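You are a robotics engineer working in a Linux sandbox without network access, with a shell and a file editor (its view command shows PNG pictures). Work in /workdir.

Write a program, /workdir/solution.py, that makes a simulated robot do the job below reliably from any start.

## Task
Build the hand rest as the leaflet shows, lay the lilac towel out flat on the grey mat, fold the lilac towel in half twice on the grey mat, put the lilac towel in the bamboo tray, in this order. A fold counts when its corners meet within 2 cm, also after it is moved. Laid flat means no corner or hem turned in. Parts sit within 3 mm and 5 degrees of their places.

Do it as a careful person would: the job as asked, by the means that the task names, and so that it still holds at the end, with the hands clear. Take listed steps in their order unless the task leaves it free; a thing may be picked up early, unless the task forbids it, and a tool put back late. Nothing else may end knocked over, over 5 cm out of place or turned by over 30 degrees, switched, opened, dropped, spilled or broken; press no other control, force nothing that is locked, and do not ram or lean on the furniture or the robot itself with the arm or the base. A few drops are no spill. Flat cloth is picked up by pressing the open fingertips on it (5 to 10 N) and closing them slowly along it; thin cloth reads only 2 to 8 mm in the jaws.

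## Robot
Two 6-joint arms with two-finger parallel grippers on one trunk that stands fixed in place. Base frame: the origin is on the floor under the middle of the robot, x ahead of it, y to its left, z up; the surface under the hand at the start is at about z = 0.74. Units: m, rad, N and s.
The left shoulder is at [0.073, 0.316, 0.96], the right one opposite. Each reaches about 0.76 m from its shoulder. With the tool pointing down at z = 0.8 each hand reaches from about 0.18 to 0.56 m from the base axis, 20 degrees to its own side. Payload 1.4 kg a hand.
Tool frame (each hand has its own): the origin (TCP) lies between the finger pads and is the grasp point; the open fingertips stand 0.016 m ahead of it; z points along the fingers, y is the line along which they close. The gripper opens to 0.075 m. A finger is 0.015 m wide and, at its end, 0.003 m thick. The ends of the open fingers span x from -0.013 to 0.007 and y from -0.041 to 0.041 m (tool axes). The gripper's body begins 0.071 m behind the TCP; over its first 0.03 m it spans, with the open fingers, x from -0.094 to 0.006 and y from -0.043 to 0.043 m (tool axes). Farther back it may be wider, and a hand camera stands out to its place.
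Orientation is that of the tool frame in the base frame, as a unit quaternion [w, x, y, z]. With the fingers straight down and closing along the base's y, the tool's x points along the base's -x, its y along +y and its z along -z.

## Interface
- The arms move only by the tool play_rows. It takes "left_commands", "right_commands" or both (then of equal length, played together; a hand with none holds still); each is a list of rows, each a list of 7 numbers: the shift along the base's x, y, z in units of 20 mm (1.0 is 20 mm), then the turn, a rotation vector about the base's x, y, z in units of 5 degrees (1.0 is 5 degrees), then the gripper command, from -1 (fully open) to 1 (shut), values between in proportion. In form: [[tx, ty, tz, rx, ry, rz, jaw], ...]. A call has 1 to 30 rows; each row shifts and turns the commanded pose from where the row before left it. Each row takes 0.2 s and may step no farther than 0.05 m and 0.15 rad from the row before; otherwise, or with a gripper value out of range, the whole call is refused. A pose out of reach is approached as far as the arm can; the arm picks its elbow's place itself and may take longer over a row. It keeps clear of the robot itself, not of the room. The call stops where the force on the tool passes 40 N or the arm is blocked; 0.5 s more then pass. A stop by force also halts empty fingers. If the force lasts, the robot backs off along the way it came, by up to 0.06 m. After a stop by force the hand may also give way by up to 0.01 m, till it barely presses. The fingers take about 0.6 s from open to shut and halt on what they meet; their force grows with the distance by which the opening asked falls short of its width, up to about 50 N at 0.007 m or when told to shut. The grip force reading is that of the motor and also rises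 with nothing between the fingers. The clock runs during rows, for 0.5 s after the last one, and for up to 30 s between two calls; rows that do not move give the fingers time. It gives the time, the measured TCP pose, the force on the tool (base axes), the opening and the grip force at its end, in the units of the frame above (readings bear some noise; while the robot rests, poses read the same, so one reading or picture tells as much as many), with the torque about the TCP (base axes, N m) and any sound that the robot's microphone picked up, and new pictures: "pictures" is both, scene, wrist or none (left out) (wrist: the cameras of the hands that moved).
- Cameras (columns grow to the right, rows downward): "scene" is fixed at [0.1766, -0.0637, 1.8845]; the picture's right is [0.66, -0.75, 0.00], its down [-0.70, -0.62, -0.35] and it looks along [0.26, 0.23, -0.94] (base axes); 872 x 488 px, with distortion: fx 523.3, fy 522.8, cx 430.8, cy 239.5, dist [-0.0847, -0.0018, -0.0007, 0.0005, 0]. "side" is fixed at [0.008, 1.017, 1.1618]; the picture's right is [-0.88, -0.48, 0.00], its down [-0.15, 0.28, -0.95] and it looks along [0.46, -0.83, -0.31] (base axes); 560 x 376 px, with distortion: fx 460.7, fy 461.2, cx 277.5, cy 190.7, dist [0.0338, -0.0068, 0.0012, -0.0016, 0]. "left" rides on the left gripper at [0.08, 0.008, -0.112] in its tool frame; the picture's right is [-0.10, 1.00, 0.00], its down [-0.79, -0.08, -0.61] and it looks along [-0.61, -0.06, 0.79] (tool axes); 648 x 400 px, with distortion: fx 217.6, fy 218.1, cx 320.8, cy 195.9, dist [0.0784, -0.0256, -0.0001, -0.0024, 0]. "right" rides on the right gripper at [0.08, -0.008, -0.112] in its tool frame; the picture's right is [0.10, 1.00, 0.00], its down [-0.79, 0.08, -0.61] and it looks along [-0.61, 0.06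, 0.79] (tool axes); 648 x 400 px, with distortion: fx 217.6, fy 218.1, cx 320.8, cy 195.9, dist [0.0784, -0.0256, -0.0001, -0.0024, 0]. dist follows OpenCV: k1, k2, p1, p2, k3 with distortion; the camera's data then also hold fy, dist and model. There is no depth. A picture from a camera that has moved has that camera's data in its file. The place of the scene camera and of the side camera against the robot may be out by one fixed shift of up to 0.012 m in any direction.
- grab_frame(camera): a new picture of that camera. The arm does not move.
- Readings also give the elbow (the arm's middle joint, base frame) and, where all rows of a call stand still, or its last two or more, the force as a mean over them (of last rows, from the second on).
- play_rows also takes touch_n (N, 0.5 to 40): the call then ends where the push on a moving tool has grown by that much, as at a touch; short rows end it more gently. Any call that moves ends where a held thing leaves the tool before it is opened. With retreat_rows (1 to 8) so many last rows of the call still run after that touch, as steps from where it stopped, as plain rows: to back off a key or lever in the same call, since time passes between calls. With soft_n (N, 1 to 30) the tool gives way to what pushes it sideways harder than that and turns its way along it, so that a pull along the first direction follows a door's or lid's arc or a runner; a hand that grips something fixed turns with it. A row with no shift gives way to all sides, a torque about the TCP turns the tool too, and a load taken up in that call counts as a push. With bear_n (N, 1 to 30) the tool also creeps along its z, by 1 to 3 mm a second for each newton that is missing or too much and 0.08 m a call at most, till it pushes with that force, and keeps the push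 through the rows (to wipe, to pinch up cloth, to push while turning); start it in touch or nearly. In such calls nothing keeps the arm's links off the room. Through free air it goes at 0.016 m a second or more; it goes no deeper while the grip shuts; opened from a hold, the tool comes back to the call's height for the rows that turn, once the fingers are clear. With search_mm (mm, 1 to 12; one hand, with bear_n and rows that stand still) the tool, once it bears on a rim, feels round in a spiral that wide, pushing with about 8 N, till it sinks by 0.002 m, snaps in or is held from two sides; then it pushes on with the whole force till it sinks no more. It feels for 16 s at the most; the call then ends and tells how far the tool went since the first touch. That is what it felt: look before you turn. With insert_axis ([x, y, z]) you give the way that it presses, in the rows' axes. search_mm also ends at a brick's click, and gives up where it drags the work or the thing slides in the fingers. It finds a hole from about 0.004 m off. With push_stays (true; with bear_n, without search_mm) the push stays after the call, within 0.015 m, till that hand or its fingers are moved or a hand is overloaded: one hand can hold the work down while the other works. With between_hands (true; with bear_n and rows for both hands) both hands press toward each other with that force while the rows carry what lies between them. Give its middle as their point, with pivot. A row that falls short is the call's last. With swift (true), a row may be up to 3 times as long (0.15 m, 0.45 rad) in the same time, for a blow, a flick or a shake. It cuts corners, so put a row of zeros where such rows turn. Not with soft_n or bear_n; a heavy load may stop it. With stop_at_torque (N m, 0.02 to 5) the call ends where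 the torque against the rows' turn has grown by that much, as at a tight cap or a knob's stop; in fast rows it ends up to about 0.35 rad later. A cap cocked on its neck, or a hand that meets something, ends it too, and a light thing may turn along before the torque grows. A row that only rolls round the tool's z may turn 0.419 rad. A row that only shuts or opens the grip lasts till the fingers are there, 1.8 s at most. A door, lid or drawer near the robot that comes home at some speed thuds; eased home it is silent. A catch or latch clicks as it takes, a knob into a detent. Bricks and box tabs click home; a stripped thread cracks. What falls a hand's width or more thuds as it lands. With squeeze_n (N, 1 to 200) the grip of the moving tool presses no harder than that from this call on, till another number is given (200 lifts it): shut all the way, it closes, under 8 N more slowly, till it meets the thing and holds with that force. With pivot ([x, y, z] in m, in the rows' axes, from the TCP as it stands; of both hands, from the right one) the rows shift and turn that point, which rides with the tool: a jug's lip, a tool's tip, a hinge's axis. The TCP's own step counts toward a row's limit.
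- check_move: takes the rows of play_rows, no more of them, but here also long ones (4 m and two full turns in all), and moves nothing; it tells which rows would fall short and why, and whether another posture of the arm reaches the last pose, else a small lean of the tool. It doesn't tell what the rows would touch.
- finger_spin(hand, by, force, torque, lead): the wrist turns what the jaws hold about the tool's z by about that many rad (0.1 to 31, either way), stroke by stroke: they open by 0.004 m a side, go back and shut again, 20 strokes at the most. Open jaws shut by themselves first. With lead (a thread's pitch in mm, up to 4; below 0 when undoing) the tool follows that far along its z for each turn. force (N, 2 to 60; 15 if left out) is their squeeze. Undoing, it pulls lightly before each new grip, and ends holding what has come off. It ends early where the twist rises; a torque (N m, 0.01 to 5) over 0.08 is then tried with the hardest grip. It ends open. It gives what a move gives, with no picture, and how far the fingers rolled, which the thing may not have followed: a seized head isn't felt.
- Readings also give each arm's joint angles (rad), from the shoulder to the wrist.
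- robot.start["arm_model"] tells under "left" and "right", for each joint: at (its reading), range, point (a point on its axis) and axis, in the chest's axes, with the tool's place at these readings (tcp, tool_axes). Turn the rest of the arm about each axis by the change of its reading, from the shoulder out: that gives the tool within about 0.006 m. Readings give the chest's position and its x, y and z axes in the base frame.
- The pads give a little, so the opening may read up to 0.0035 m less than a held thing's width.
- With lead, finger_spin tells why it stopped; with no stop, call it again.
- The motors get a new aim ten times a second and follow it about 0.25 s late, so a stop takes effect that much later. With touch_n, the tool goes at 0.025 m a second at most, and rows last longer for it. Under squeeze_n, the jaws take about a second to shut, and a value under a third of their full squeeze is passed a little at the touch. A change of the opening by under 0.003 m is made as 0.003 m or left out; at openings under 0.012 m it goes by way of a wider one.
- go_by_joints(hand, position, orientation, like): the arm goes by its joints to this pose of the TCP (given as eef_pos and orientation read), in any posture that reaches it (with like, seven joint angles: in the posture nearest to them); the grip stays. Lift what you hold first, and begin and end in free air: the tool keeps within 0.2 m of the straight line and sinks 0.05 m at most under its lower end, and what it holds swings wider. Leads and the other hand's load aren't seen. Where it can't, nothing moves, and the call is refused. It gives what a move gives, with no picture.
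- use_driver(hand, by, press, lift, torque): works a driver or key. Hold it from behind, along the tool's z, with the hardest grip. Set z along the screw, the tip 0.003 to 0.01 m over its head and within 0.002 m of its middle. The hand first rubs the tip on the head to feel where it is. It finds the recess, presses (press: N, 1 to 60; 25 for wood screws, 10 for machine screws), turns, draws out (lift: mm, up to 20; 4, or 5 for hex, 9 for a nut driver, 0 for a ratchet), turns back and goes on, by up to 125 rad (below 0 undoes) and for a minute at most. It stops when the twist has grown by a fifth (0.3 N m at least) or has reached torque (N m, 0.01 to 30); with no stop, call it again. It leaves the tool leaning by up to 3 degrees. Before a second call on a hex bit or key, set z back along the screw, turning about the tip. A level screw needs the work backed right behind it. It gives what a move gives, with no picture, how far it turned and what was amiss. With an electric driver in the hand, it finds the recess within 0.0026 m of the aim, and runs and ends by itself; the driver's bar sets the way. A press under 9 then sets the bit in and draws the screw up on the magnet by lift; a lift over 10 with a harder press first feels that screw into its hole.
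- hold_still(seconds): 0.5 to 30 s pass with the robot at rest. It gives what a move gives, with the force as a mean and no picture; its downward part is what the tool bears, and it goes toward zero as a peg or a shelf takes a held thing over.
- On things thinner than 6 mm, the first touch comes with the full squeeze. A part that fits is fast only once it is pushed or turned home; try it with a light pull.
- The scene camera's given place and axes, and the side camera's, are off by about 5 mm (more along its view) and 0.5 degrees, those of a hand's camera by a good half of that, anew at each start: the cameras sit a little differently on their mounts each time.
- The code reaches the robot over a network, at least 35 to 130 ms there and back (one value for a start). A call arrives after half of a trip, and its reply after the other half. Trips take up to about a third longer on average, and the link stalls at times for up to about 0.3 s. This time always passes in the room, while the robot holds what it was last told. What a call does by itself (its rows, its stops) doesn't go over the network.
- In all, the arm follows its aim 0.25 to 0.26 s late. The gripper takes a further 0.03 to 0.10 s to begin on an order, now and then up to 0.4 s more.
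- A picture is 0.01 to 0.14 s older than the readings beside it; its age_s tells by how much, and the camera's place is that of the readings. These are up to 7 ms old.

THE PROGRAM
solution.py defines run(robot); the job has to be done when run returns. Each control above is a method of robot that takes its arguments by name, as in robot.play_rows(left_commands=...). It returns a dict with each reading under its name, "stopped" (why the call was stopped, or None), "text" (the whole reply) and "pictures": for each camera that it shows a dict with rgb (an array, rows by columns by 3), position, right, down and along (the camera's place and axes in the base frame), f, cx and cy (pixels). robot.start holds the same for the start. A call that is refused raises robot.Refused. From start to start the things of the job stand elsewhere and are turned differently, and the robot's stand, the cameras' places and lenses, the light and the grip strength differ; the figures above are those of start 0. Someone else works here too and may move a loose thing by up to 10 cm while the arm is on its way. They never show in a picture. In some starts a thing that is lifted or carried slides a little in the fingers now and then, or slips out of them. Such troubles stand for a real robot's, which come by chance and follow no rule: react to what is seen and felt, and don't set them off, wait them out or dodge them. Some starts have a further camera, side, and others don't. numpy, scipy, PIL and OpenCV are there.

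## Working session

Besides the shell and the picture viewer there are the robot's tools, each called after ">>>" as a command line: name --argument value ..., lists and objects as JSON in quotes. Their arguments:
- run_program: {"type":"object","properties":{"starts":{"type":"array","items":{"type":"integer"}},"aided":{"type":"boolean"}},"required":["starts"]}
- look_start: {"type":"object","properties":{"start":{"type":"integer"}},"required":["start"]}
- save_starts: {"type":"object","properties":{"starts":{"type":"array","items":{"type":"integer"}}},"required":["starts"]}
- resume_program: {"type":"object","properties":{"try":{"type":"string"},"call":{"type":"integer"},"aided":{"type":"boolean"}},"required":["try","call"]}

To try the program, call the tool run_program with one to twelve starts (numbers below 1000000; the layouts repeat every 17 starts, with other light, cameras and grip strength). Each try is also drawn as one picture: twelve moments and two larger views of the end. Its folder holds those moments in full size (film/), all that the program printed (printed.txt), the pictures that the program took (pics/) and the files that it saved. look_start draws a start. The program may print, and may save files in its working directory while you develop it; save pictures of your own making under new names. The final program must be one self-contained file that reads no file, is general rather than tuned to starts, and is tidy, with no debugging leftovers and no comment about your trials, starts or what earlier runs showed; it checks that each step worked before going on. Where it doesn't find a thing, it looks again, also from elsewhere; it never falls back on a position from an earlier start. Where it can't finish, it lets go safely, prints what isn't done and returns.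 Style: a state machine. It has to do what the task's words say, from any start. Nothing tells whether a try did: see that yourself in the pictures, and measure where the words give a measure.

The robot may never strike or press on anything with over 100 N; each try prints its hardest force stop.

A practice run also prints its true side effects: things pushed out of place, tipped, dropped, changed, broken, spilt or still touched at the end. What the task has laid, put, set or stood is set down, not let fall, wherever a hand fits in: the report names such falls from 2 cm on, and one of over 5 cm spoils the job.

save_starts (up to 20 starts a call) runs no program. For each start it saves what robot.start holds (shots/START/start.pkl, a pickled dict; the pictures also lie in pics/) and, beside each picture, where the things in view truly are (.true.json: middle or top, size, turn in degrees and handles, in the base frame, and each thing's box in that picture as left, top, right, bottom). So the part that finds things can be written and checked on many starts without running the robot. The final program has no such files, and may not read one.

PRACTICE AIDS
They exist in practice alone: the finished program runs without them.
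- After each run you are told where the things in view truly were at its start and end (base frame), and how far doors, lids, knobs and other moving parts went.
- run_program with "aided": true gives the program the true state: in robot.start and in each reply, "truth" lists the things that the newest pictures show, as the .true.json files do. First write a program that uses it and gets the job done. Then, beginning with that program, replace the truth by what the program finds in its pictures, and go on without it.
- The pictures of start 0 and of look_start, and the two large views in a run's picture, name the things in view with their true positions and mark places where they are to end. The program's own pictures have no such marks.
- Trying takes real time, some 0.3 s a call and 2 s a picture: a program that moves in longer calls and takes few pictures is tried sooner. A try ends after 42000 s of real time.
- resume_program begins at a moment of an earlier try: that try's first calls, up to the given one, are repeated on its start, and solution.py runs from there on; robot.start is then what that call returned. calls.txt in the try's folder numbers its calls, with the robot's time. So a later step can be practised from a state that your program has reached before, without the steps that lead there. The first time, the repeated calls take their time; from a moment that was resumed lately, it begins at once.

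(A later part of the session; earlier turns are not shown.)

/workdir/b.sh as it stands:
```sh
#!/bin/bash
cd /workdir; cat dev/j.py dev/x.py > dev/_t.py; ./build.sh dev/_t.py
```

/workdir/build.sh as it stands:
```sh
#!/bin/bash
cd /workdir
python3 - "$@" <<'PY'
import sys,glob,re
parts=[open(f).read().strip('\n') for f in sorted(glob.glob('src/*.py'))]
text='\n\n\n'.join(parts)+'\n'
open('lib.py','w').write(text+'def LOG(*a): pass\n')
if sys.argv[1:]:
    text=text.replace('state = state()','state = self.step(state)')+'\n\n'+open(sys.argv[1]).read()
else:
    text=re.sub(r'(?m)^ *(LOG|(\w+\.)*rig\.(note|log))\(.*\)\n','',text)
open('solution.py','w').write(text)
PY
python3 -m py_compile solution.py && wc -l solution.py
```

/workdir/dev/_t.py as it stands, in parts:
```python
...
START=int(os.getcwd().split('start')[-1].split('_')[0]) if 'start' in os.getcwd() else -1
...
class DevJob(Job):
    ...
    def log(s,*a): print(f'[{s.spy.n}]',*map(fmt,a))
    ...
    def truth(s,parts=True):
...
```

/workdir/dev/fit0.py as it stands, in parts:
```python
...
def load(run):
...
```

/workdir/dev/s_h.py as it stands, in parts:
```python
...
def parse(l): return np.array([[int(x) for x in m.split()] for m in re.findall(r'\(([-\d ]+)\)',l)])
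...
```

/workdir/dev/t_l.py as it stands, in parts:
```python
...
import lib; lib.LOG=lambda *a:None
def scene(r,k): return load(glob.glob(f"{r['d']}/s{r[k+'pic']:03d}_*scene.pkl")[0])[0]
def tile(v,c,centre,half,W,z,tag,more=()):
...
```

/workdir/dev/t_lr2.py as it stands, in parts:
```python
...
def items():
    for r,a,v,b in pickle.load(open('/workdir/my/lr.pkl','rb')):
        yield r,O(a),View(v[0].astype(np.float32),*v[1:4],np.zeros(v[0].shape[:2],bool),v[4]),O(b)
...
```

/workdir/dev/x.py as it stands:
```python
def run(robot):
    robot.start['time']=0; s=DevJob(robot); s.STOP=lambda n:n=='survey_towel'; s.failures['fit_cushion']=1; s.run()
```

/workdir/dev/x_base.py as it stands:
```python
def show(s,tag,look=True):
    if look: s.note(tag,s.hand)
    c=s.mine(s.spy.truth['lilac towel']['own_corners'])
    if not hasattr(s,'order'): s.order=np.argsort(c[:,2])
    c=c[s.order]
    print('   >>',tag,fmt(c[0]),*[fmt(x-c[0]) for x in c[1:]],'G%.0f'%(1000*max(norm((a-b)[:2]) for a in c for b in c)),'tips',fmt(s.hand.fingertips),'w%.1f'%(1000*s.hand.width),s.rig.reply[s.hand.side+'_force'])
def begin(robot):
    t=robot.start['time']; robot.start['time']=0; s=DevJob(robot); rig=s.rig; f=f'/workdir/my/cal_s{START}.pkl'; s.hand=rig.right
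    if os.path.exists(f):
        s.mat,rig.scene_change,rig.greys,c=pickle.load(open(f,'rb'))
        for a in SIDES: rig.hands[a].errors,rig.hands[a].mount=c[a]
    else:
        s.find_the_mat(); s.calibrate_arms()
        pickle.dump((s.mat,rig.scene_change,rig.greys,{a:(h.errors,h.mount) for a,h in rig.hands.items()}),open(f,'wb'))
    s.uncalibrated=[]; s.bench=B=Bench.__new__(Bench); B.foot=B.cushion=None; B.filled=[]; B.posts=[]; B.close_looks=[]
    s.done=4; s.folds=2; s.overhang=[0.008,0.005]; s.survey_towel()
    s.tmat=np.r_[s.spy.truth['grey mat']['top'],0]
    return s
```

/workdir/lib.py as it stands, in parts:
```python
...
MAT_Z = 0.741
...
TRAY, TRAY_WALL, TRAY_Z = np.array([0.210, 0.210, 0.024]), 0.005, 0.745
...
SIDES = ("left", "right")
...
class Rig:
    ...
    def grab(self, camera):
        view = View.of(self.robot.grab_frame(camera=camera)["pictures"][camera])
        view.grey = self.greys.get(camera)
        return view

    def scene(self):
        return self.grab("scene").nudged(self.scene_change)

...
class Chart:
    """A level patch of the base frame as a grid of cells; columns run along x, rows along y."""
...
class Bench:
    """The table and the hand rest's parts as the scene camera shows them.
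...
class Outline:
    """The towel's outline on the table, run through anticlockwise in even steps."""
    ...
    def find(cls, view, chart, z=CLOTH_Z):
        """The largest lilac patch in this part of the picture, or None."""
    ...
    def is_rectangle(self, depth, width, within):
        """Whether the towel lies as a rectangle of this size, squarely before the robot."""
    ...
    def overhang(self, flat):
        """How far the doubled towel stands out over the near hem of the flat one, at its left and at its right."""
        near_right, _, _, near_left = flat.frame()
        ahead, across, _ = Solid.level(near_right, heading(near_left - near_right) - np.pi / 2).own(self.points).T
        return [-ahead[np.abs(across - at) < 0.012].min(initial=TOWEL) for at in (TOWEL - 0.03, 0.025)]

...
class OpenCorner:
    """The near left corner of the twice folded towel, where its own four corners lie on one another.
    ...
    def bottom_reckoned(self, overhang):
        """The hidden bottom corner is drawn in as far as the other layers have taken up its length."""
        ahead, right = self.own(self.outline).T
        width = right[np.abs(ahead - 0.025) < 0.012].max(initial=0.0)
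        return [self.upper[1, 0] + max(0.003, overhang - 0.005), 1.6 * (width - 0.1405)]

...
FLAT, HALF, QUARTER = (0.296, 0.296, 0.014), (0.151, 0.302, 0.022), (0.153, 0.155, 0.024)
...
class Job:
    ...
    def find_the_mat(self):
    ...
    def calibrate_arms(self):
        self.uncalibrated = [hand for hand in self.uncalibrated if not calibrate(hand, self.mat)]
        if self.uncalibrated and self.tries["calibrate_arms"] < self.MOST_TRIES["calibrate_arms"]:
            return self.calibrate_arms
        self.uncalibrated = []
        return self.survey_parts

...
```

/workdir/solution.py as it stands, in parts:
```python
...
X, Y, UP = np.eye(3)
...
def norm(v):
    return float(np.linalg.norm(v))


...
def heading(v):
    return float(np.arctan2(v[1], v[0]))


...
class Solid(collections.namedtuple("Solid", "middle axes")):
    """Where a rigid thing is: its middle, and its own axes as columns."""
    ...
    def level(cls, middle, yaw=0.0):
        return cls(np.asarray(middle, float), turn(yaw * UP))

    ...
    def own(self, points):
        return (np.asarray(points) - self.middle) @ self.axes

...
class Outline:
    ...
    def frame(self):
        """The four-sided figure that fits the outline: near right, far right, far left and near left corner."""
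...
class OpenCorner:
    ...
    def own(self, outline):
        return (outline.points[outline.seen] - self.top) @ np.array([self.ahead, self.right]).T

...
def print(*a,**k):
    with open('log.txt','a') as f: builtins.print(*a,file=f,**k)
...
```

```bash
cd /workdir/dev && cat > t_lr3.py <<'EOF'
from t_lr2 import *
M=[]
for r,flat,v,half in items():
    if 's' not in r or 'sfolded' not in r: continue
    nr,fr,fl,nl=flat.frame(); F=Solid.level(nr,heading(nl-nr)-np.pi/2); c=r['f']; s=r['s']; p=r['p'] if 'p' in r and 'pdown' in r else np.full((4,3),np.nan)
    a0,c0,_=F.own(flat.points).T; a,cc,_=F.own(half.points).T
    side=lambda a,c,s:np.median(c[(np.abs(a-0.025)<0.012)&(s*(c-0.15)>0)])
    G=lambda c:max(norm((a-b)[:2]) for a in c for b in c)
    if G(s)>45: continue
    M.append(dict(n=r['name'],L=(c[1]-c[0])[1],R=(c[2]-c[3])[1],La=(c[1]-c[0])[0],Ra=(c[2]-c[3])[0],l=1e3*(side(a,cc,1)-side(a0,c0,1)),h=float(r['shand']=='l'),w=r['spinchedw'],
       y=flat.middle[1]*100,x=flat.middle[0]*100-43,d=(s[2]-s[3])[1],da=(s[2]-s[3])[0],e=(s[3]-s[0])[1],ea=(s[3]-s[0])[0],e2=(s[2]-s[0])[1],L2=(s[1]-s[0])[1],D=(p[2]-p[3])[1],Da=(p[2]-p[3])[0],E=(p[3]-p[0])[1],Ea=(p[3]-p[0])[0],E2=(p[2]-p[0])[1],L3=(p[1]-p[0])[1],G=G(p),g=G(s)))
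pickle.dump(M,open('/workdir/my/lr3.pkl','wb'))
A={k:np.array([m[k] for m in M]) for k in M[0]}
def reg(y,xs):
    Xm=np.c_[np.ones(len(M)),*[A[k] for k in xs]]; Y=A[y].astype(float); ok=np.isfinite(Y)&np.isfinite(Xm).all(1); Xm,Y=Xm[ok],Y[ok]; w=np.ones(len(Y))
    for _ in range(8): b=np.linalg.lstsq(Xm*w[:,None],Y*w,rcond=None)[0]; e=Y-Xm@b; w=1/np.sqrt(1+(e/7)**2)
    sd=1.48*np.median(abs(e)); se=sd*np.sqrt(np.diag(np.linalg.inv(Xm.T@Xm)))
    print(y,'n',len(Y),'mean %.1f sd %.1f'%(Y.mean(),Y.std()),'=',' '.join(f'{k}:{v:.2f}({s:.2f})' for k,v,s in zip(['1']+xs,b,se)),'res %.1f'%sd)
for y,xs in (('L',['y','x']),('R',['y','x']),('La',['y','x']),('Ra',['y','x']),('d',['L','R','h','w','y']),('d',['l','R','h','x']),('e',['L','R','h','w','y','x']),('e2',['L','R','h','w','y','x']),('L2',['L','R','h']),('da',['La','Ra','h','x']),('ea',['La','Ra','h','x']),
   ('D',['L','R','h']),('E',['L','R','h']),('E2',['L','R','h']),('L3',['L','R','h']),('D',['d','h']),('E',['e','h']),('Da',['da','h']),('Ea',['ea','h']),('G',['L','R','h'])): reg(y,xs)
for run in ('79','80','81','82','93'):
    k=np.array([n.startswith(run) for n in A['n']]); print(run,k.sum(),*['%s %.1f'%(q,np.nanmean(A[q][k])) for q in 'L R l La Ra d e D E E2 L3 G'.split()], 'G<=17: %.2f'%np.mean(A['G'][k]<=17))
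EOF
python3 t_lr3.py; grep -h "^FOLD_ENDS" ../runs/0{79,80,81,82,87,93,94}_start{34,46,59,77,100,136,160}/solution.py 2>/dev/null; ls ../runs/093_start136 | grep -v '^s[0-9]'
```

```text
L n 104 mean 6.5 sd 5.2 = 1:5.31(0.56) y:0.16(0.08) x:0.20(0.15) res 4.6
R n 104 mean 13.8 sd 5.4 = 1:14.31(0.66) y:0.01(0.09) x:0.11(0.17) res 5.4
La n 104 mean -2.1 sd 6.5 = 1:-2.07(0.56) y:0.07(0.08) x:0.16(0.15) res 4.6
Ra n 104 mean -4.5 sd 7.0 = 1:-3.50(0.59) y:-0.04(0.08) x:-0.11(0.15) res 4.8
d n 104 mean 8.9 sd 6.6 = 1:35.38(6.65) L:-0.10(0.11) R:-0.73(0.10) h:4.05(2.09) w:-4.14(1.55) y:0.26(0.17) res 5.0
d n 104 mean 8.9 sd 6.6 = 1:18.10(1.41) l:-0.25(0.14) R:-0.68(0.10) h:7.30(1.09) x:0.30(0.16) res 4.8
e n 104 mean 4.2 sd 8.2 = 1:-10.95(8.73) L:0.99(0.15) R:-0.12(0.14) h:2.94(2.74) w:2.49(2.04) y:-0.54(0.22) x:-0.09(0.22) res 6.6
e2 n 104 mean 13.2 sd 7.8 = 1:23.08(7.00) L:0.84(0.12) R:-0.85(0.11) h:6.01(2.20) w:-1.26(1.64) y:-0.27(0.18) x:0.32(0.17) res 5.3
L2 n 104 mean 7.6 sd 5.7 = 1:0.85(0.75) L:0.86(0.06) R:0.12(0.06) h:-2.25(0.61) res 2.8
da n 104 mean -5.2 sd 6.6 = 1:-2.59(0.45) La:-0.08(0.05) Ra:0.78(0.05) h:2.28(0.70) x:0.12(0.10) res 3.2
ea n 104 mean 2.8 sd 7.7 = 1:2.01(0.80) La:0.52(0.09) Ra:-0.60(0.08) h:-4.69(1.26) x:0.26(0.18) res 5.6
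D n 97 mean 13.1 sd 5.8 = 1:20.80(1.37) L:-0.17(0.11) R:-0.50(0.10) h:2.73(1.17) res 4.8
E n 97 mean -0.9 sd 8.7 = 1:-8.46(1.90) L:0.90(0.15) R:0.12(0.14) h:-1.39(1.63) res 6.7
E2 n 97 mean 12.1 sd 6.5 = 1:14.21(1.36) L:0.60(0.10) R:-0.45(0.10) h:1.43(1.16) res 4.8
L3 n 97 mean 8.8 sd 4.9 = 1:2.01(1.14) L:0.55(0.09) R:0.26(0.09) h:-1.50(0.98) res 4.0
D n 97 mean 13.1 sd 5.8 = 1:6.32(0.49) d:0.85(0.05) h:-2.16(0.69) res 2.8
E n 97 mean -0.9 sd 8.7 = 1:-5.03(0.53) e:0.98(0.05) h:0.62(0.97) res 4.1
Da n 97 mean 0.6 sd 6.4 = 1:5.66(0.33) da:0.88(0.04) h:-0.45(0.53) res 2.2
Ea n 97 mean 0.1 sd 8.7 = 1:-2.70(0.61) ea:0.90(0.06) h:-3.07(1.16) res 4.7
G n 97 mean 19.7 sd 5.6 = 1:22.16(1.07) L:0.34(0.08) R:-0.43(0.08) h:2.67(0.91) res 3.7
79 27 L 3.4 R 7.7 l 6.4 La -4.1 Ra -6.0 d 13.2 e 2.9 D 17.0 E -3.0 E2 14.0 L3 4.6 G 22.2 G<=17: 0.15
80 23 L 8.5 R 16.0 l 11.7 La -1.3 Ra -6.7 d 6.8 e 5.6 D 11.2 E -0.2 E2 11.0 L3 11.1 G 20.2 G<=17: 0.39
81 22 L 7.4 R 17.0 l 9.8 La 0.5 Ra -2.3 d 5.6 e 6.4 D 10.1 E 1.9 E2 12.0 L3 10.1 G 18.5 G<=17: 0.41
82 24 L 8.5 R 15.9 l 11.9 La -2.1 Ra -2.3 d 8.3 e 4.5 D 12.5 E -0.2 E2 12.3 L3 11.1 G 17.5 G<=17: 0.42
93 8 L 2.2 R 13.5 l 6.0 La -4.2 Ra -5.2 d 11.6 e -2.0 D 15.0 E -6.4 E2 8.6 L3 6.7 G 19.5 G<=17: 0.25
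FOLD_ENDS = {"left": (0.003, -0.004), "right": (0.009, 0.026)}
FOLD_ENDS = {"left": (0.003, -0.007), "right": (0.009, 0.026)}
FOLD_ENDS = {"left": (0.003, -0.007), "right": (0.009, 0.026)}
FOLD_ENDS = {"left": (0.003, -0.007), "right": (0.009, 0.026)}
calls.txt
film
film.png
log.txt
pics
printed.txt
solution.py
texts.txt
```

```bash
cd /workdir/dev && cat > t_lr4.py <<'EOF'
from t_lr2 import *
import re
from s_h import parse
M={'l':[],'r':[]}
for r,flat,v,half in items():
    if 's' not in r or 'sfolded' not in r or r['name'][:2]=='79': continue
    c,p,f,s=r['f'],r['spinched'],r['sfolded'],r['s']
    t=open(r['d']+'/log.txt').read().split(f"== first_fold call {r['call']} ")[1].split('== second_fold',1)[1].split('] folded')[0]
    g=lambda k:parse(re.findall(r'\] '+k+r' .*',t)[-1])[0]
    e=parse(re.findall(r'\] edge .*',t)[-1])[0]
    M[r['shand']].append([(c[2]-c[3])[1],(p[2]-p[3])[1],(p[2]-p[3])[2],(p[2]-c[2])[1],(p[3]-c[3])[1],(f[2]-f[3])[1],(f[2]-f[3])[2],(s[2]-s[3])[1],r['spinchedw'],(g('touch')-e)[1],(g('bear')-g('touch'))[1],(g('shut')-g('bear'))[1],g('touch')[2],g('bear')[2],g('shut')[2]])
print('R  Rp Rpz dc2 dc3 dheld dheldz d w touch bear shut z z z')
for h in M:
    A=np.array(M[h]); print(h,len(A),np.median(A,0).round(1)); print('  sd',A.std(0).round(1)); print('  corr with d+.7R',np.array([np.corrcoef(A[:,7]+.7*A[:,0],A[:,k])[0,1] for k in range(A.shape[1])]).round(2))
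EOF
python3 t_lr4.py
```

```text
R  Rp Rpz dc2 dc3 dheld dheldz d w touch bear shut z z z
l 27 [ 15.  10.   7.  -3.   2.  14.  -5.  13.   4.   8.   0.  11. 748. 747. 748.]
  sd [ 4.6  3.8  6.2  4.5  3.1 10.   7.2  5.9  0.5  1.2  0.5  2.3  0.9  1.   1.8]
  corr with d+.7R [-0.03 -0.41  0.2  -0.09  0.33 -0.13  0.13  0.84 -0.37  0.25 -0.07 -0.03 -0.07 -0.13 -0.18]
r 50 [ 17.   14.    8.5  -1.    1.    8.5  -7.    4.    4.3   9.    0.   12.  747.  745.  747. ]
  sd [ 3.2  5.5 11.8  4.1  4.1 18.6  8.8  4.3  0.2  1.2  0.6  1.6  0.6  0.6  1.1]
  corr with d+.7R [ 0.08 -0.2  -0.12 -0.05  0.28  0.06 -0.3   0.86 -0.23 -0.19 -0.12 -0.   -0.09 -0.16  0.15]
```

```bash
cd /workdir/dev && cat > t_lr5.py <<'EOF'
from t_lr2 import *
M=[]
for r,flat,v,half in items():
    if 's' not in r or 'sfolded' not in r: continue
    c=r['f']; s=r['s']; G=lambda c:max(norm((a-b)[:2]) for a in c for b in c)
    if G(s)>45: continue
    nr,fr,fl,nl=flat.frame(); F=Solid.level(nr,heading(nl-nr)-np.pi/2)
    a0,c0,_=F.own(flat.points).T; a,cc,_=F.own(half.points).T
    side=lambda a,c,s:np.median(c[(np.abs(a-0.025)<0.012)&(s*(c-0.15)>0)])
    oh=half.overhang(flat); m=dict(n=r['name'],f=c,s=s,oh=1e3*np.array(oh),l=1e3*(side(a,cc,1)-side(a0,c0,1)),h=r['shand'])
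    for k,z in (('s',MAT_Z),('p',TRAY_Z)):
        if k=='p' and not('p' in r and 'pdown' in r): continue
        v,tw,mat,tmat=load(glob.glob(f"{r['d']}/s{r[k+'pic']:03d}_*scene.pkl")[0]); t=Outline.find(v,Chart(mat[:2] + [-0.32, -0.65], mat[:2] + [0.42, 0.35], 0.002))
        if not t.is_rectangle(*QUARTER): continue
        C=OpenCorner(v,t.middle,z); m[k]=r[k]; m[k+'u']=1e3*C.upper; m[k+'b']=1e3*np.array(C.bottom_reckoned(oh[0]))
    M.append(m)
pickle.dump(M,open('/workdir/my/lr5.pkl','wb'))
EOF
python3 t_lr5.py; cat > t_lr6.py <<'EOF'
import pickle,numpy as np,collections
M=pickle.load(open('/workdir/my/lr3.pkl','rb')); A={k:np.array([m[k] for m in M]) for k in M[0]}
def icc(name,v):
    v=v.copy()
    for run in set(n[:2] for n in A['n']):
        k=np.array([n[:2]==run for n in A['n']]); v[k]-=np.nanmedian(v[k])
    v=np.clip(v,-13,13); g=collections.defaultdict(list)
    for n,x in zip(A['n'],v):
        if np.isfinite(x): g[n].append(x)
    cov=np.mean([a*b for xs in g.values() for i,a in enumerate(xs) for b in xs[i+1:]]); print(name,'sd %.1f persistent sd %.1f'%(np.nanstd(v),np.sqrt(max(cov,0))),end='; ')
for k in 'L R La Ra l d D e E da Da ea Ea'.split(): icc(k,A[k].astype(float))
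print(); icc('d|',A['d']+.73*A['R']); icc('e|',A['e']-1.*A['L']); icc('e2|',A['e2']-.85*A['L']+.85*A['R']); icc('da|',A['da']-.78*A['Ra']); icc('ea|',A['ea']-.52*A['La']+.6*A['Ra']); print()
M=pickle.load(open('/workdir/my/lr5.pkl','rb'))
def rel(name,k,est,tru):
    P=np.array([(est(m),tru(m[k])) for m in M if k+'u' in m]); b=np.polyfit(P[:,0],P[:,1],1)
    print(name,k,len(P),'est mean %.1f true mean %.1f'%tuple(P.mean(0)),'true=%.2f est%+.1f'%tuple(b),'corr %.2f'%np.corrcoef(P.T)[0,1],'res %.1f'%np.std(P[:,1]-np.polyval(b,P[:,0])))
for k in 'sp':
    rel('D',k,lambda m:-m[k+'u'][-1,1],lambda c:(c[2]-c[3])[1])
    rel('outer',k,lambda m:-m[k+'u'][-1,1],lambda c:(c[:,1].max()-c[3,1]))
    for j in (1,2,3): rel(f'Da{j}',k,lambda m:m[k+'u'][j,0],lambda c:(c[2]-c[3])[0])
    rel('E',k,lambda m:m[k+'b'][1],lambda c:(c[3]-c[0])[1])
    rel('Ea',k,lambda m:-m[k+'b'][0],lambda c:(c[3]-c[0])[0])
    rel('E2',k,lambda m:m[k+'b'][1]-m[k+'u'][-1,1],lambda c:(c[2]-c[0])[1])
EOF
python3 t_lr6.py
```

```text
L sd 4.1 persistent sd 2.1; R sd 4.0 persistent sd 1.0; La sd 5.7 persistent sd 2.3; Ra sd 5.0 persistent sd 1.3; l sd 3.5 persistent sd 1.1; d sd 5.4 persistent sd 3.0; D sd 5.1 persistent sd 2.1; e sd 6.9 persistent sd 4.2; E sd 7.1 persistent sd 3.5; da sd 5.5 persistent sd 2.5; Da sd 5.1 persistent sd 1.7; ea sd 6.6 persistent sd 3.4; Ea sd 6.5 persistent sd 2.7; 
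d| sd 5.3 persistent sd 2.4; e| sd 6.3 persistent sd 4.0; e2| sd 6.2 persistent sd 3.2; da| sd 3.7 persistent sd 1.1; ea| sd 5.5 persistent sd 2.5; 
D s 103 est mean 15.1 true mean 8.8 true=0.29 est+4.4 corr 0.56 res 5.3
outer s 103 est mean 15.1 true mean 10.1 true=0.27 est+6.0 corr 0.57 res 4.9
Da1 s 103 est mean -9.0 true mean -5.2 true=0.37 est-1.9 corr 0.66 res 4.9
Da2 s 103 est mean -5.0 true mean -5.2 true=0.40 est-3.2 corr 0.72 res 4.6
Da3 s 103 est mean 0.8 true mean -5.2 true=0.40 est-5.5 corr 0.73 res 4.5
E s 103 est mean 5.5 true mean 4.3 true=0.17 est+3.4 corr 0.39 res 7.6
Ea s 103 est mean 3.3 true mean 2.9 true=0.34 est+1.8 corr 0.50 res 6.6
E2 s 103 est mean 20.6 true mean 13.1 true=0.40 est+4.9 corr 0.42 res 7.0
D p 97 est mean 14.6 true mean 13.1 true=0.81 est+1.2 corr 0.80 res 3.5
outer p 97 est mean 14.6 true mean 14.4 true=0.94 est+0.7 corr 0.94 res 2.0
Da1 p 97 est mean -2.5 true mean 0.6 true=0.53 est+2.0 corr 0.61 res 5.1
Da2 p 97 est mean 0.9 true mean 0.6 true=0.56 est+0.2 corr 0.64 res 4.9
Da3 p 97 est mean 5.7 true mean 0.6 true=0.76 est-3.7 corr 0.80 res 3.9
E p 97 est mean 0.7 true mean -0.9 true=0.82 est-1.5 corr 0.83 res 4.8
Ea p 97 est mean -3.1 true mean 0.1 true=0.86 est+2.8 corr 0.77 res 5.6
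E2 p 97 est mean 15.3 true mean 12.1 true=0.62 est+2.7 corr 0.54 res 5.5
```

```bash
cd /workdir && ex(){ awk '/^# Pinching cloth/,/^# The job/' $1; }; diff <(ex runs/082_start77/solution.py) <(ex solution.py); cd dev; python3 s_h.py 079 080 | sed 's/ s:.*//' | grep '|' | cut -c1-120
```

```text
43c43,44
<             pinch = Pinch(tilt + 1.5 * abs(off) + 0.05 * abs(roll), hand, point, inward, width, step, radial + roll, tilt)
---
>             awkward = tilt + 1.5 * abs(off) + 0.05 * abs(roll)
>             pinch = Pinch(awkward, hand, point, inward, width, step, radial + roll, tilt)
191c192,193
<         orientations.append(next((axes for axes in choices if -0.1 < hand.least_tilt(point, axes) < np.inf), choices[-1]))
---
>         reached = (axes for axes in choices if -0.1 < hand.least_tilt(point, axes) < np.inf)
>         orientations.append(next(reached, choices[-1]))
220c222
< FOLD_ENDS = {"left": (0.003, -0.004), "right": (0.009, 0.026)}
---
> FOLD_ENDS = {"left": (0.003, -0.007), "right": (0.009, 0.026)}
225c227
<     return placed([np.clip(0.43 - mat[0], -0.035, -0.005), np.clip(-0.02 - mat[1], -0.022, 0.022), 0.0], mat)
---
>     return placed([np.clip(0.43 - mat[0], -0.035, -0.005), np.clip(-0.02 - mat[1], -0.022, 0.008), 0.0], mat)
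331c333,334
<         carry(rig, {hand: upright(hand, np.vstack([np.linspace(here, at_height(here, top[2] - 0.1), 4)[1:], top]), pinch.yaw)})
---
>         rise = np.vstack([np.linspace(here, at_height(here, top[2] - 0.1), 4)[1:], top])
>         carry(rig, {hand: upright(hand, rise, pinch.yaw)})
333c336,337
<         points = np.vstack([np.linspace(top, here + 0.06 * UP, 5)[1:-1], np.linspace(here + 0.06 * UP, goal + 0.03 * UP, 5)])
---
>         points = np.vstack([np.linspace(top, here + 0.06 * UP, 5)[1:-1],
>                             np.linspace(here + 0.06 * UP, goal + 0.03 * UP, 5)])
394,395c398,400
<         pinch = plan(hand, edge)
<         return pinch.cost + 1.5 * abs(hand.least_tilt(target.tip + 0.03 * (target.inward + UP), tool_axes(0.0))) if pinch else np.inf
---
>         pinch, end = plan(hand, edge), target.tip + 0.03 * (target.inward + UP)
>         is_tight = plan(hand, edge._replace(tip=edge.tip - 0.01 * (X + edge.inward))) is None
>         return pinch.cost + 1.5 * abs(hand.least_tilt(end, tool_axes(0.0))) + is_tight if pinch else np.inf
440c445,446
<                                      [-0.05, 0.0, 0.055], [0.0, 0.0, 0.045], [0.045, 0.002, 0.04], [0.08, 0.004, 0.03]]))
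---
>                                      [-0.05, 0.0, 0.055], [0.0, 0.0, 0.045], [0.045, 0.002, 0.04],
>                                      [0.08, 0.004, 0.03]]))
79_35 0 0.0 0.085 0.0 L 11   8 R -9   5 |r 4.2  11  11, 11  24, 21  15 G26/ 0 |6.4  10  11, 11  24, 16  15 G26/ 0 
79_35 3 0.0 0.085 0.02 L -2   6 R -8   9 |r 4.2  -2   7,  8  26, 14  14 G27/ 0 |3.8   3   6, 17  22, 23  11 G28/ 0 p:the
79_35 0 1.0 0.085 0.04 L -8   4 R -6  18 |r 4.2 -10   7,  8  22, 12   9 G23/ 0 |5.1  -1   5, 15  21, 17   8 G26/ 0 
79_36 0 0.0 0.115 0.02 L -8   1 R  0   3 |r 4.2  -8   2,  4  19,  4   6 G21/ 0 |3.8  -3   2,  8  22,  4   7 G23/ 0 
79_36 0 0.0 0.085 0.04 L-23   0 R-34   6 |r 4.2 -23   1,-20  17, 11   1 G35/ 0 |6.5 -21   3,-20  15,  4  -9 G34/ 0 
79_36 3 0.0 0.085 0.0 L-11   6 R-17  11 |r 4.2 -10   3,  0  18, 19   5 G29/ 0 |4.6  -9   6,  7  24, 19  -6 G32/ 0 p:the 
79_37 0 0.0 0.085 0.04 L -7   1 R-24   1 |l 3.9 -12  -6,-14  12,  6  -8 G28/ 0 p:the folded towel's closed corn;p:the fo
79_38 3 0.0 0.085 0.0 L-14   0 R -2   7 |r 4.2 -15   1,-14   4, -5  -7 G15/ 0 |4.5 -12   6, -8   8, -9  -9 G17/ 0 
79_38 0 1.0 0.085 0.02 L -2   4 R -2  13 |r 4.2  -3   4,  4  13,  3  -3 G16/ 0 |5.3   0   4,  7  11,  1 -11 G23/ 0 
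79_38 0 0.0 0.115 0.04 L-14   5 R -7   4 |r 4.2 -16   5,-10  19, -5   0 G21/ 0 |3.9 -12   8, -4  15, -9  -8 G24/ 0 
79_39 0 1.0 0.085 0.02 L -9   5 R -7   5 |r 4.3  -8   3,  0  19,  4   2 G19/ 0 |6.5  -8   3,  3  21,  0  -1 G22/ 0 
79_39 0 0.0 0.115 0.04 L 12  -3 R -3   4 |r 4.3   7   6,  4  20,  8   5 G20/ 0 |4.1   7   3, 10  10,  7  -9 G19/ 0 
79_39 0 0.0 0.085 0.0 L  1   1 R -3   9 |r 4.6   1   4,  3   8,  8   0 G 9/ 0 |5.5   4   7,  8  11,  6  -1 G14/ 0 
79_40 0 1.0 0.085 0.0 L 28   5 R  5   2 |r 4.1  29   8, 21  14, 17   1 G30/ 0 |3.7  32   6, 24  15, 11   0 G33/ 0 f:the 
79_41 0 1.0 0.085 0.0 L -5  -1 R -8   8 |r 3.9  -5  -1, -1  12,  8   3 G14/ 0 |4.5   0   8,  4  12,  5  -4 G16/ 0 
79_41 0 0.0 0.115 0.02 L  2   5 R-27   9 |r 3.9   0  -2,  1  20, 24   2 G29/ 0 |5.7   1  -3,  8  13, 27  -6 G28/ 0 
79_41 0 0.0 0.085 0.04 L -3   3 R -1   7 |r 3.9  -3   4,  2  16,  7   2 G16/ 0 |4.5  -1   1,  8  11,  8  -9 G20/ 0 
79_42 0 0.0 0.115 0.02 L -4   4 R -6   6 |r 4.2  -5   5,  3  19,  7   1 G19/ 0 |4.3  -1   4, 13  11, 10  -8 G19/ 0 
79_42 0 0.0 0.085 0.04 L-15   7 R -7  14 |r 3.9 -15   8, -8   9, -5  12 G17/ 0 |6.8   0   6,  9   3,  9  -1 G11/ 0
79_42 3 0.0 0.085 0.0 L -8  -1 R  5  15 |r 4.2  -5  -2,  9   9, 11  -1 G18/ 0 |6.5  -3   0, 11  13, 11  -2 G19/ 0 
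79_43 0 0.0 0.085 0.04 L  4   8 R -5  11 |r 3.8   4   9,  2  17, 10   0 G19/ 0 |4.6   4   5,  0   6, 11 -12 G21/ 0 
79_43 3 0.0 0.085 0.0 L 17   7 R  6   6 |r 4.3  22  11, 16  20,  6  15 G26/ 0 |4.9  28  12, 26  17, 13  11 G31/ 0 p:the 
79_43 0 1.0 0.085 0.02 L  0   7 R  1   7 |r 4.1   0   6, -2  13,  3   4 G13/ 0 |3.8   2   3,  0  11,  0  -3 G14/ 0 
79_44 0 0.0 0.115 0.0 L  1   6 R  2  10 |r 3.9   0   7,  4  14, 13   5 G15/ 0 |5.0   0   3,  3   9,  2  -8 G17/ 0 
79_44 0 0.0 0.085 0.02 L  1   3 R  9  -1 |r 4.5   0   2, 10  24,  0   7 G26/ 0 |6.4   1   2, 13  23,  1   4 G26/ 0 
79_45 0 0.0 0.085 0.02 L -7   1 R -7   4 |r 4.1  -6   3, -3  18,  2   0 G19/ 0 |3.7  -3   6,  3  14,  1  -6 G20/ 0 
79_45 3 0.0 0.085 0.04 L -3   6 R -5   3 |r 3.7  -4   5,  7  23, 13   5 G24/ 0 |6.1   2   4, 17  13, 17  -5 G21/ 0 
79_45 0 1.0 0.085 0.0 L-17  -1 R  3  13 |r 4.4 -18  -1,-19   0,-18 -15 G23/ 0 |4.4 -15   4,-13   5,-20 -16 G26/ 0 
80_46 0.0 -0.001 0.026 0.02 0.012 L-12   8 R -5  14 |r 4.2 -13   9,-12   3, -7  -6 G16/27 |4.8 -11  13, -9   8,-10  -8 G
80_46 0.0 -0.005 0.029 0.028 0.012 L -4   3 R -7   7 |r 4.2  -6   5, -3  14,  5   0 G16/29 |7.0  -2   7,  1  14,  2  -5 
80_47 0.0 -0.001 0.026 0.02 0.012 L -1  13 R -8  16 |r 4.7  -2  14, -1  14,  2  11 G14/19 |7.0   2  16,  1  13,  0   7 G
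80_47 0.0 -0.005 0.029 0.028 0.012 L-12   5 R -4  12 |r 4.4 -12   4,-15   9,-14   1 G17/20 |6.8  -5   6, -7  11,-11   0 
80_48 0.0 -0.005 0.029 0.028 0.012 L -3   3 R -8  18 |r 4.1  -3   6, -6  12, -2  12 G13/18 |6.3  -2   8, -5  13, -6   6 
80_48 0.0 -0.001 0.026 0.02 0.008 L  2   9 R -2  19 |r 4.4   2  13,  5   7,  7   7 G13/21 |6.5   6  14,  1  14,  6   5 G
80_49 0.0 -0.005 0.029 0.028 0.012 L  4  10 R -3   9 |l 4.6   3  11, -4  22,-11   4 G22/30 p:the folded towel's closed c
80_50 0.02 -0.005 0.029 0.02 0.012 L  2   5 R -6  25 |l 4.3   0   1,-11   3,  2  -4 G15/48 |7.3   3   6,-14   2,-10 -10 
80_50 0.0 -0.001 0.026 0.028 0.008 L  9  17 R -8  18 |l 4.3  10  13, -7  17,  1   8 G18/30 |3.6  12  13, -7  17, -5   9 
80_50 0.02 -0.001 0.026 0.028 0.012 L  3  14 R-15  15 |l 4.0   2   9,-15  10, -5   1 G18/22 |5.0   3  11,-20  10,-18  -4
80_51 0.0 -0.001 0.026 0.028 0.008 L -7  13 R-10  16 |r 4.2  -8  14, -6  22,  1  13 G23/31 |4.9  -4  15,  2  20,  4   5 
80_51 0.02 -0.001 0.026 0.02 0.008 L -4  10 R -7  18 |l 4.2  -4  13,-13  18, -8  15 G22/25 |4.6   1  14,-12  12,-14   4 
80_51 0.0 -0.005 0.029 0.02 0.012 L -4   3 R -4  18 |l 3.8  -9   8,-15   8,-10  -8 G17/20 |6.3  -6  12,-13   8,-17 -14 G
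80_52 0.02 -0.001 0.026 0.028 0.012 L -2  14 R-11  19 |r 4.7   1  19,  7  31, 16  34 G38/33 |4.7   7  18, 12  30, 16  30
80_52 0.0 -0.005 0.029 0.02 0.012 L  8   8 R-11  15 |r 4.7   7  16,  7  16, 17  13 G21/26 |4.7   5  13,  7  13,  9   1 G
80_53 0.0 -0.001 0.026 0.028 0.012 L  0   9 R -8  17 |r 5.0   1  14, -3  25,  9  25 G27/29 |6.5  -2  18, -7  24, -4  22 
80_54 0.02 -0.005 0.029 0.028 0.008 L  2   3 R -4  16 |l 3.9   2   6,-14   2,-13  -8 G21/14 |5.2   7   8,-22   5,-20  -7
80_54 0.02 -0.001 0.026 0.02 0.012 L-10   7 R -5  18 |l 3.7 -10   9,-18   0,-15 -13 G23/27 |3.7   4  10, -9  -6,-10 -19 
80_54 0.0 -0.005 0.029 0.028 0.008 L -2  11 R -6  18 |l 4.0  -3   9,-13   9, -8  -2 G16/18 |3.8   4   8,  6  -5,  8 -16 
80_55 0.0 -0.001 0.026 0.02 0.008 L 22  16 R  3  15 |r 4.3  24  14,  9  13,  5   5 G28/36 |5.8  24  14,  6  15,  2   2 G
80_55 0.0 -0.005 0.029 0.028 0.008 L 12   9 R 15  14 |r 4.3  14   6, 11  13, -2   1 G18/29 |3.6  19   6, 23  10,  3  -4 
80_56 0.0 -0.005 0.029 0.028 0.008 L  1   7 R -6  17 |r 4.2   0   7, -5   8,  8   6 G13/21 |6.7   3   7, -3   8, -1  -1 
80_56 0.0 -0.001 0.026 0.02 0.012 L -2   9 R -7  18 |r 4.5  -3   9, -7   9, -2   1 G11/29 |6.7   2   8, -4   9, -5  -7 G
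80_57 0.0 -0.005 0.029 0.028 0.008 L  1   6 R -3  15 |r 4.4   2  11, -4  15,  0  13 G16/24 |3.6   5   8,  2  10,  0   1 
80_57 0.0 -0.001 0.026 0.02 0.012 L  1   8 R -7  10 |r 4.4   1  11,  2  11,  7   5 G11/20 |4.8   0  11,  0  13, -3  -3 G
```

```bash
cd /workdir/dev && cat > t_lr7.py <<'EOF'
import pickle,numpy as np,itertools
M=[m for m in pickle.load(open('/workdir/my/lr5.pkl','rb')) if 'p' in m and m['n'][:2]!='79']
for hs in ('lr','l','r'):
  P=np.array([(m['p']-m['p'][0])[:,:2] for m in M if m['h'] in hs],float); print(hs,len(P),P.mean(0).round(1).tolist(),P.std(0).round(1).tolist())
  G=lambda P:np.linalg.norm(P[:,None]-P[:,:,None],axis=3).max((1,2))
  sc=lambda g:np.mean(1/(1+np.exp((g-17)/1.5)))
  for dD in (0,3,6,9):
    best=max((sc(G(P+np.array([[0,0],[a1,l1],[a2,e-dD],[a3,e]]))),l1,e,a1,a2,a3) for l1 in (0,-3) for e in range(-4,9,2) for a1 in (-2,0) for a2 in (-2,0,2) for a3 in (0,2,4))
    print('  ',dD,'now %.2f'%sc(G(P)),np.round(best,2))
EOF
python3 t_lr7.py
```

```text
lr 71 [[0.0, 0.0], [1.3, 10.4], [-1.2, 11.5], [-2.3, -0.2]] [[0.0, 0.0], [5.4, 4.5], [7.1, 6.6], [6.7, 8.9]]
   0 now 0.41 [ 0.54 -3.   -2.   -2.    2.    4.  ]
   3 now 0.41 [ 0.65 -3.    0.   -2.    2.    4.  ]
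   6 now 0.41 [ 0.73 -3.    2.   -2.    2.    4.  ]
   9 now 0.41 [ 0.77 -3.    2.   -2.    2.    2.  ]
l 23 [[0.0, 0.0], [2.1, 9.0], [-3.3, 11.9], [-4.6, -2.1]] [[0.0, 0.0], [4.8, 4.3], [9.3, 7.6], [7.4, 9.0]]
   0 now 0.19 [ 0.37 -3.   -4.   -2.    2.    4.  ]
   3 now 0.19 [ 0.49 -3.   -2.   -2.    2.    4.  ]
   6 now 0.19 [ 0.58 -3.    0.   -2.    2.    4.  ]
   9 now 0.19 [ 0.64 -3.    2.   -2.    2.    4.  ]
r 48 [[0.0, 0.0], [1.0, 11.0], [-0.2, 11.2], [-1.2, 0.7]] [[0.0, 0.0], [5.7, 4.5], [5.6, 6.0], [6.1, 8.8]]
   0 now 0.52 [ 0.64 -3.    0.   -2.    0.    4.  ]
   3 now 0.52 [ 0.76 -3.    0.   -2.    0.    2.  ]
   6 now 0.52 [ 0.82 -3.    2.   -2.    0.    2.  ]
   9 now 0.52 [ 0.84 -3.    4.   -2.    0.    2.  ]
```

```bash
cd /workdir && cat dev/callof.py; python3 dev/callof.py 094_start164:293,409 094_start166:234,309 094_start165:388,482 094_start170:239 094_start171:253 094_start161:236; mv my/cal_s166.pkl my/cal_s166_b.pkl; ls my/cal_s*; cat dev/x_base.py > dev/x.py; cat >> dev/x.py <<'EOF'
def run(robot):
    s=DevJob(robot); rig=s.rig; s.find_the_mat(); s.calibrate_arms()
    pickle.dump((s.mat,rig.scene_change,rig.greys,{a:(h.errors,h.mount) for a,h in rig.hands.items()}),open(f'/workdir/my/cal_s{START}.pkl','wb'))
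EOF
./b.sh
```

```text
import sys,glob,os
for a in sys.argv[1:]:
    run,ns=a.split(':'); P=sorted(int(os.path.basename(f).split('_')[0]) for f in glob.glob(f'/workdir/runs/{run}/pics/*.png')); P=[p for p in P if p]
    C=[l.split() for l in open(f'/workdir/runs/{run}/calls.txt') if 'grab_frame' in l]
    print(run,len(P),len(C),[(n,C[P.index(int(n))][:2]) for n in ns.split(',')])
094_start164 338 338 [('293', ['257', '430.4']), ('409', ['367', '649.2'])]
094_start166 267 267 [('234', ['200', '343.0']), ('309', ['271', '493.5'])]
094_start165 262 262 [('388', ['347', '557.3']), ('482', ['437', '755.0'])]
094_start170 251 251 [('239', ['203', '315.8'])]
094_start171 154 154 [('253', ['216', '359.8'])]
094_start161 152 152 [('236', ['202', '336.7'])]
my/cal_s166_b.pkl
2629 solution.py
```

>>> run_program --starts '[164,165,166,170]'

```text
start 164: the program ran to its end; ended at 68 s after 44 calls; force stops 0; side effects: none; picture: runs/098_start164/film.png
truly, at the start (base frame, m): hand rest foot middle [0.565, 0.281, 0.749], turned -134.0 degrees; wrist cushion middle [0.539, 0.493, 0.76], turned -172.0 degrees; gold post middle [0.302, 0.44, 0.772], turned 109.0 degrees; gold post middle [0.278, 0.315, 0.772], turned -21.0 degrees; gold post middle [0.349, 0.235, 0.772], turned 127.0 degrees; lilac towel middle [0.4, -0.357, 0.761], its own corners [[0.476, -0.276, 0.743], [0.438, -0.402, 0.743], [0.459, -0.46, 0.752], [0.271, -0.292, 0.747]], 33% lying open; grey mat top [0.462, 0.0, 0.741], turned -90.0 degrees; tray top [0.627, -0.33, 0.745], turned -90.0 degrees; bamboo tray middle [0.627, -0.33, 0.752], turned -90.0 degrees
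truly, at the end (base frame, m): hand rest foot middle [0.565, 0.281, 0.749], turned -134.0 degrees; wrist cushion middle [0.539, 0.493, 0.76], turned -172.0 degrees; gold post middle [0.302, 0.44, 0.772], turned 109.0 degrees; gold post middle [0.278, 0.315, 0.772], turned -21.0 degrees; gold post middle [0.349, 0.235, 0.772], turned 127.0 degrees; lilac towel middle [0.4, -0.357, 0.761], its own corners [[0.476, -0.276, 0.743], [0.438, -0.402, 0.743], [0.459, -0.46, 0.752], [0.271, -0.292, 0.747]], 33% lying open; grey mat top [0.462, 0.0, 0.741], turned -90.0 degrees; tray top [0.627, -0.33, 0.745], turned -90.0 degrees

start 165: the program ran to its end; ended at 68 s after 44 calls; force stops 0; side effects: none; picture: runs/098_start165/film.png
truly, at the start (base frame, m): hand rest foot middle [0.419, 0.344, 0.749], turned 5.0 degrees; wrist cushion middle [0.409, 0.523, 0.76], turned 23.0 degrees; gold post middle [0.406, 0.256, 0.772], turned -168.0 degrees; gold post middle [0.286, 0.349, 0.772], turned -92.0 degrees; gold post middle [0.505, 0.264, 0.772], turned 27.0 degrees; lilac towel middle [0.383, -0.278, 0.759], its own corners [[0.479, -0.212, 0.745], [0.421, -0.321, 0.743], [0.403, -0.403, 0.743], [0.287, -0.179, 0.75]], 36% lying open; grey mat top [0.462, 0.05, 0.741], turned -90.0 degrees; tray top [0.627, -0.28, 0.745], turned -90.0 degrees
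truly, at the end (base frame, m): hand rest foot middle [0.419, 0.344, 0.749], turned 5.0 degrees; wrist cushion middle [0.409, 0.523, 0.76], turned 23.0 degrees; gold post middle [0.406, 0.256, 0.772], turned -168.0 degrees; gold post middle [0.286, 0.349, 0.772], turned -92.0 degrees; gold post middle [0.505, 0.264, 0.772], turned 27.0 degrees; lilac towel middle [0.383, -0.278, 0.759], its own corners [[0.479, -0.212, 0.745], [0.421, -0.321, 0.743], [0.403, -0.403, 0.743], [0.287, -0.179, 0.75]], 36% lying open; grey mat top [0.462, 0.05, 0.741], turned -90.0 degrees; tray top [0.627, -0.28, 0.745], turned -90.0 degrees

start 166: the program ran to its end; ended at 70 s after 44 calls; force stops 0; side effects: none; picture: runs/098_start166/film.png
truly, at the start (base frame, m): hand rest foot middle [0.543, 0.184, 0.75], turned 22.0 degrees; wrist cushion middle [0.484, 0.371, 0.76], turned 153.0 degrees; gold post middle [0.354, 0.191, 0.772], turned 122.0 degrees; gold post middle [0.307, 0.284, 0.772], turned 37.0 degrees; gold post middle [0.328, 0.425, 0.772], turned 48.0 degrees; lilac towel middle [0.406, -0.406, 0.76], its own corners [[0.474, -0.311, 0.743], [0.444, -0.439, 0.743], [0.47, -0.498, 0.749], [0.274, -0.355, 0.75]], 33% lying open; grey mat top [0.462, -0.05, 0.741], turned -90.0 degrees; tray top [0.627, -0.38, 0.745], turned -90.0 degrees
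truly, at the end (base frame, m): hand rest foot middle [0.543, 0.184, 0.75], turned 22.0 degrees; wrist cushion middle [0.484, 0.371, 0.76], turned 153.0 degrees; gold post middle [0.354, 0.191, 0.772], turned 122.0 degrees; gold post middle [0.307, 0.284, 0.772], turned 37.0 degrees; gold post middle [0.328, 0.425, 0.772], turned 48.0 degrees; lilac towel middle [0.406, -0.406, 0.76], its own corners [[0.474, -0.311, 0.743], [0.444, -0.439, 0.743], [0.47, -0.498, 0.749], [0.274, -0.355, 0.75]], 33% lying open; grey mat top [0.462, -0.05, 0.741], turned -90.0 degrees; tray top [0.627, -0.38, 0.745], turned -90.0 degrees

start 170: the program ran to its end; ended at 68 s after 44 calls; force stops 0; side effects: none; picture: runs/098_start170/film.png
truly, at the start (base frame, m): hand rest foot middle [0.501, 0.342, 0.75], turned -159.0 degrees; wrist cushion middle [0.499, 0.481, 0.76], turned -3.0 degrees; gold post middle [0.276, 0.423, 0.772], turned 84.0 degrees; gold post middle [0.305, 0.332, 0.772], turned -16.0 degrees; gold post middle [0.288, 0.472, 0.772], turned -135.0 degrees; lilac towel middle [0.339, -0.218, 0.76], its own corners [[0.403, -0.126, 0.743], [0.368, -0.259, 0.743], [0.385, -0.331, 0.743], [0.221, -0.157, 0.749]], 36% lying open; grey mat top [0.412, 0.1, 0.741], turned -90.0 degrees; tray top [0.577, -0.23, 0.745], turned -90.0 degrees; bamboo tray middle [0.577, -0.23, 0.752], turned -90.0 degrees
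truly, at the end (base frame, m): hand rest foot middle [0.501, 0.342, 0.75], turned -159.0 degrees; wrist cushion middle [0.499, 0.481, 0.76], turned -3.0 degrees; gold post middle [0.276, 0.423, 0.772], turned 84.0 degrees; gold post middle [0.305, 0.332, 0.772], turned -16.0 degrees; gold post middle [0.288, 0.472, 0.772], turned -135.0 degrees; lilac towel middle [0.339, -0.218, 0.76], its own corners [[0.403, -0.126, 0.743], [0.368, -0.259, 0.743], [0.385, -0.331, 0.743], [0.221, -0.157, 0.749]], 36% lying open; grey mat top [0.412, 0.1, 0.741], turned -90.0 degrees; tray top [0.577, -0.23, 0.745], turned -90.0 degrees
```

```bash
cd /workdir; cat > dev/x_cyc.py <<'EOF'
def cyc(robot,folds=0,stop=('fold_anew',)):
    robot.start['time']=0; s=DevJob(robot); rig=s.rig
    s.mat,rig.scene_change,rig.greys,c=pickle.load(open(f'/workdir/my/cal_s{START}.pkl','rb'))
    for a in SIDES: rig.hands[a].errors,rig.hands[a].mount=c[a]
    s.uncalibrated=[]; s.bench=B=Bench.__new__(Bench); B.foot=B.cushion=None; B.filled=[]; B.posts=[]; B.close_looks=[]
    s.done=2; s.folds=folds; s.overhang=[0.008,0.005]; s.first='survey_towel'
    if s.tmat is None: rig.grab('scene'); s.tmat=np.r_[s.spy.truth['grey mat']['top'],0]
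    s.STOP=lambda n:n in stop
    return s
EOF
cat dev/x_cyc.py > dev/x.py; cat >> dev/x.py <<'EOF'
def run(robot):
    cyc(robot,stop=('fold_anew','put_away')).run()
EOF
./b.sh
```

```text
2619 solution.py
```

>>> resume_program --try "094_start164" --call 367 --aided true

```text
start 164: the program ran to its end; ended at 720 s after 42 calls; force stops 0; side effects: none; picture: runs/099_start164/film.png
truly, at the start (base frame, m): hand rest foot middle [0.565, 0.281, 0.749], turned -134.0 degrees; wrist cushion middle [0.539, 0.493, 0.76], turned -172.0 degrees; gold post middle [0.302, 0.44, 0.772], turned 109.0 degrees; gold post middle [0.278, 0.315, 0.772], turned -21.0 degrees; gold post middle [0.349, 0.235, 0.772], turned 127.0 degrees; lilac towel middle [0.4, -0.357, 0.761], its own corners [[0.476, -0.276, 0.743], [0.438, -0.402, 0.743], [0.459, -0.46, 0.752], [0.271, -0.292, 0.747]], 33% lying open; grey mat top [0.462, 0.0, 0.741], turned -90.0 degrees; tray top [0.627, -0.33, 0.745], turned -90.0 degrees; bamboo tray middle [0.627, -0.33, 0.752], turned -90.0 degrees
truly, at the end (base frame, m): hand rest foot middle [0.485, 0.349, 0.749], turned -180.0 degrees; wrist cushion middle [0.486, 0.349, 0.821], turned -179.0 degrees; gold post middle [0.485, 0.349, 0.779], turned 87.0 degrees; gold post middle [0.415, 0.348, 0.779], turned 46.0 degrees; gold post middle [0.555, 0.349, 0.779], turned 44.0 degrees; lilac towel middle [0.357, 0.071, 0.754], its own corners [[0.279, 0.136, 0.753], [0.281, 0.135, 0.744], [0.281, 0.122, 0.761], [0.286, 0.144, 0.756]], 27% lying open; grey mat top [0.462, 0.0, 0.741], turned -90.0 degrees; tray top [0.627, -0.33, 0.745], turned -90.0 degrees
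```

>>> resume_program --try "094_start166" --call 200 --aided true

```text
start 166: the program ran to its end; ended at 429 s after 55 calls; force stops 0; side effects: none; picture: runs/100_start166/film.png
truly, at the start (base frame, m): hand rest foot middle [0.543, 0.184, 0.75], turned 22.0 degrees; wrist cushion middle [0.484, 0.371, 0.76], turned 153.0 degrees; gold post middle [0.354, 0.191, 0.772], turned 122.0 degrees; gold post middle [0.307, 0.284, 0.772], turned 37.0 degrees; gold post middle [0.328, 0.425, 0.772], turned 48.0 degrees; lilac towel middle [0.406, -0.406, 0.76], its own corners [[0.474, -0.311, 0.743], [0.444, -0.439, 0.743], [0.47, -0.498, 0.749], [0.274, -0.355, 0.75]], 33% lying open; grey mat top [0.462, -0.05, 0.741], turned -90.0 degrees; tray top [0.627, -0.38, 0.745], turned -90.0 degrees
truly, at the end (base frame, m): hand rest foot middle [0.45, 0.274, 0.749], turned -24.0 degrees; wrist cushion middle [0.449, 0.275, 0.821], turned 156.0 degrees; gold post middle [0.514, 0.246, 0.779], turned 135.0 degrees; gold post middle [0.45, 0.275, 0.779], turned 36.0 degrees; gold post middle [0.385, 0.303, 0.779], turned 24.0 degrees; lilac towel middle [0.356, 0.039, 0.754], its own corners [[0.281, 0.113, 0.756], [0.285, 0.1, 0.766], [0.285, 0.102, 0.744], [0.28, 0.107, 0.75]], 26% lying open; grey mat top [0.462, -0.05, 0.741], turned -90.0 degrees; tray top [0.627, -0.38, 0.745], turned -90.0 degrees
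```

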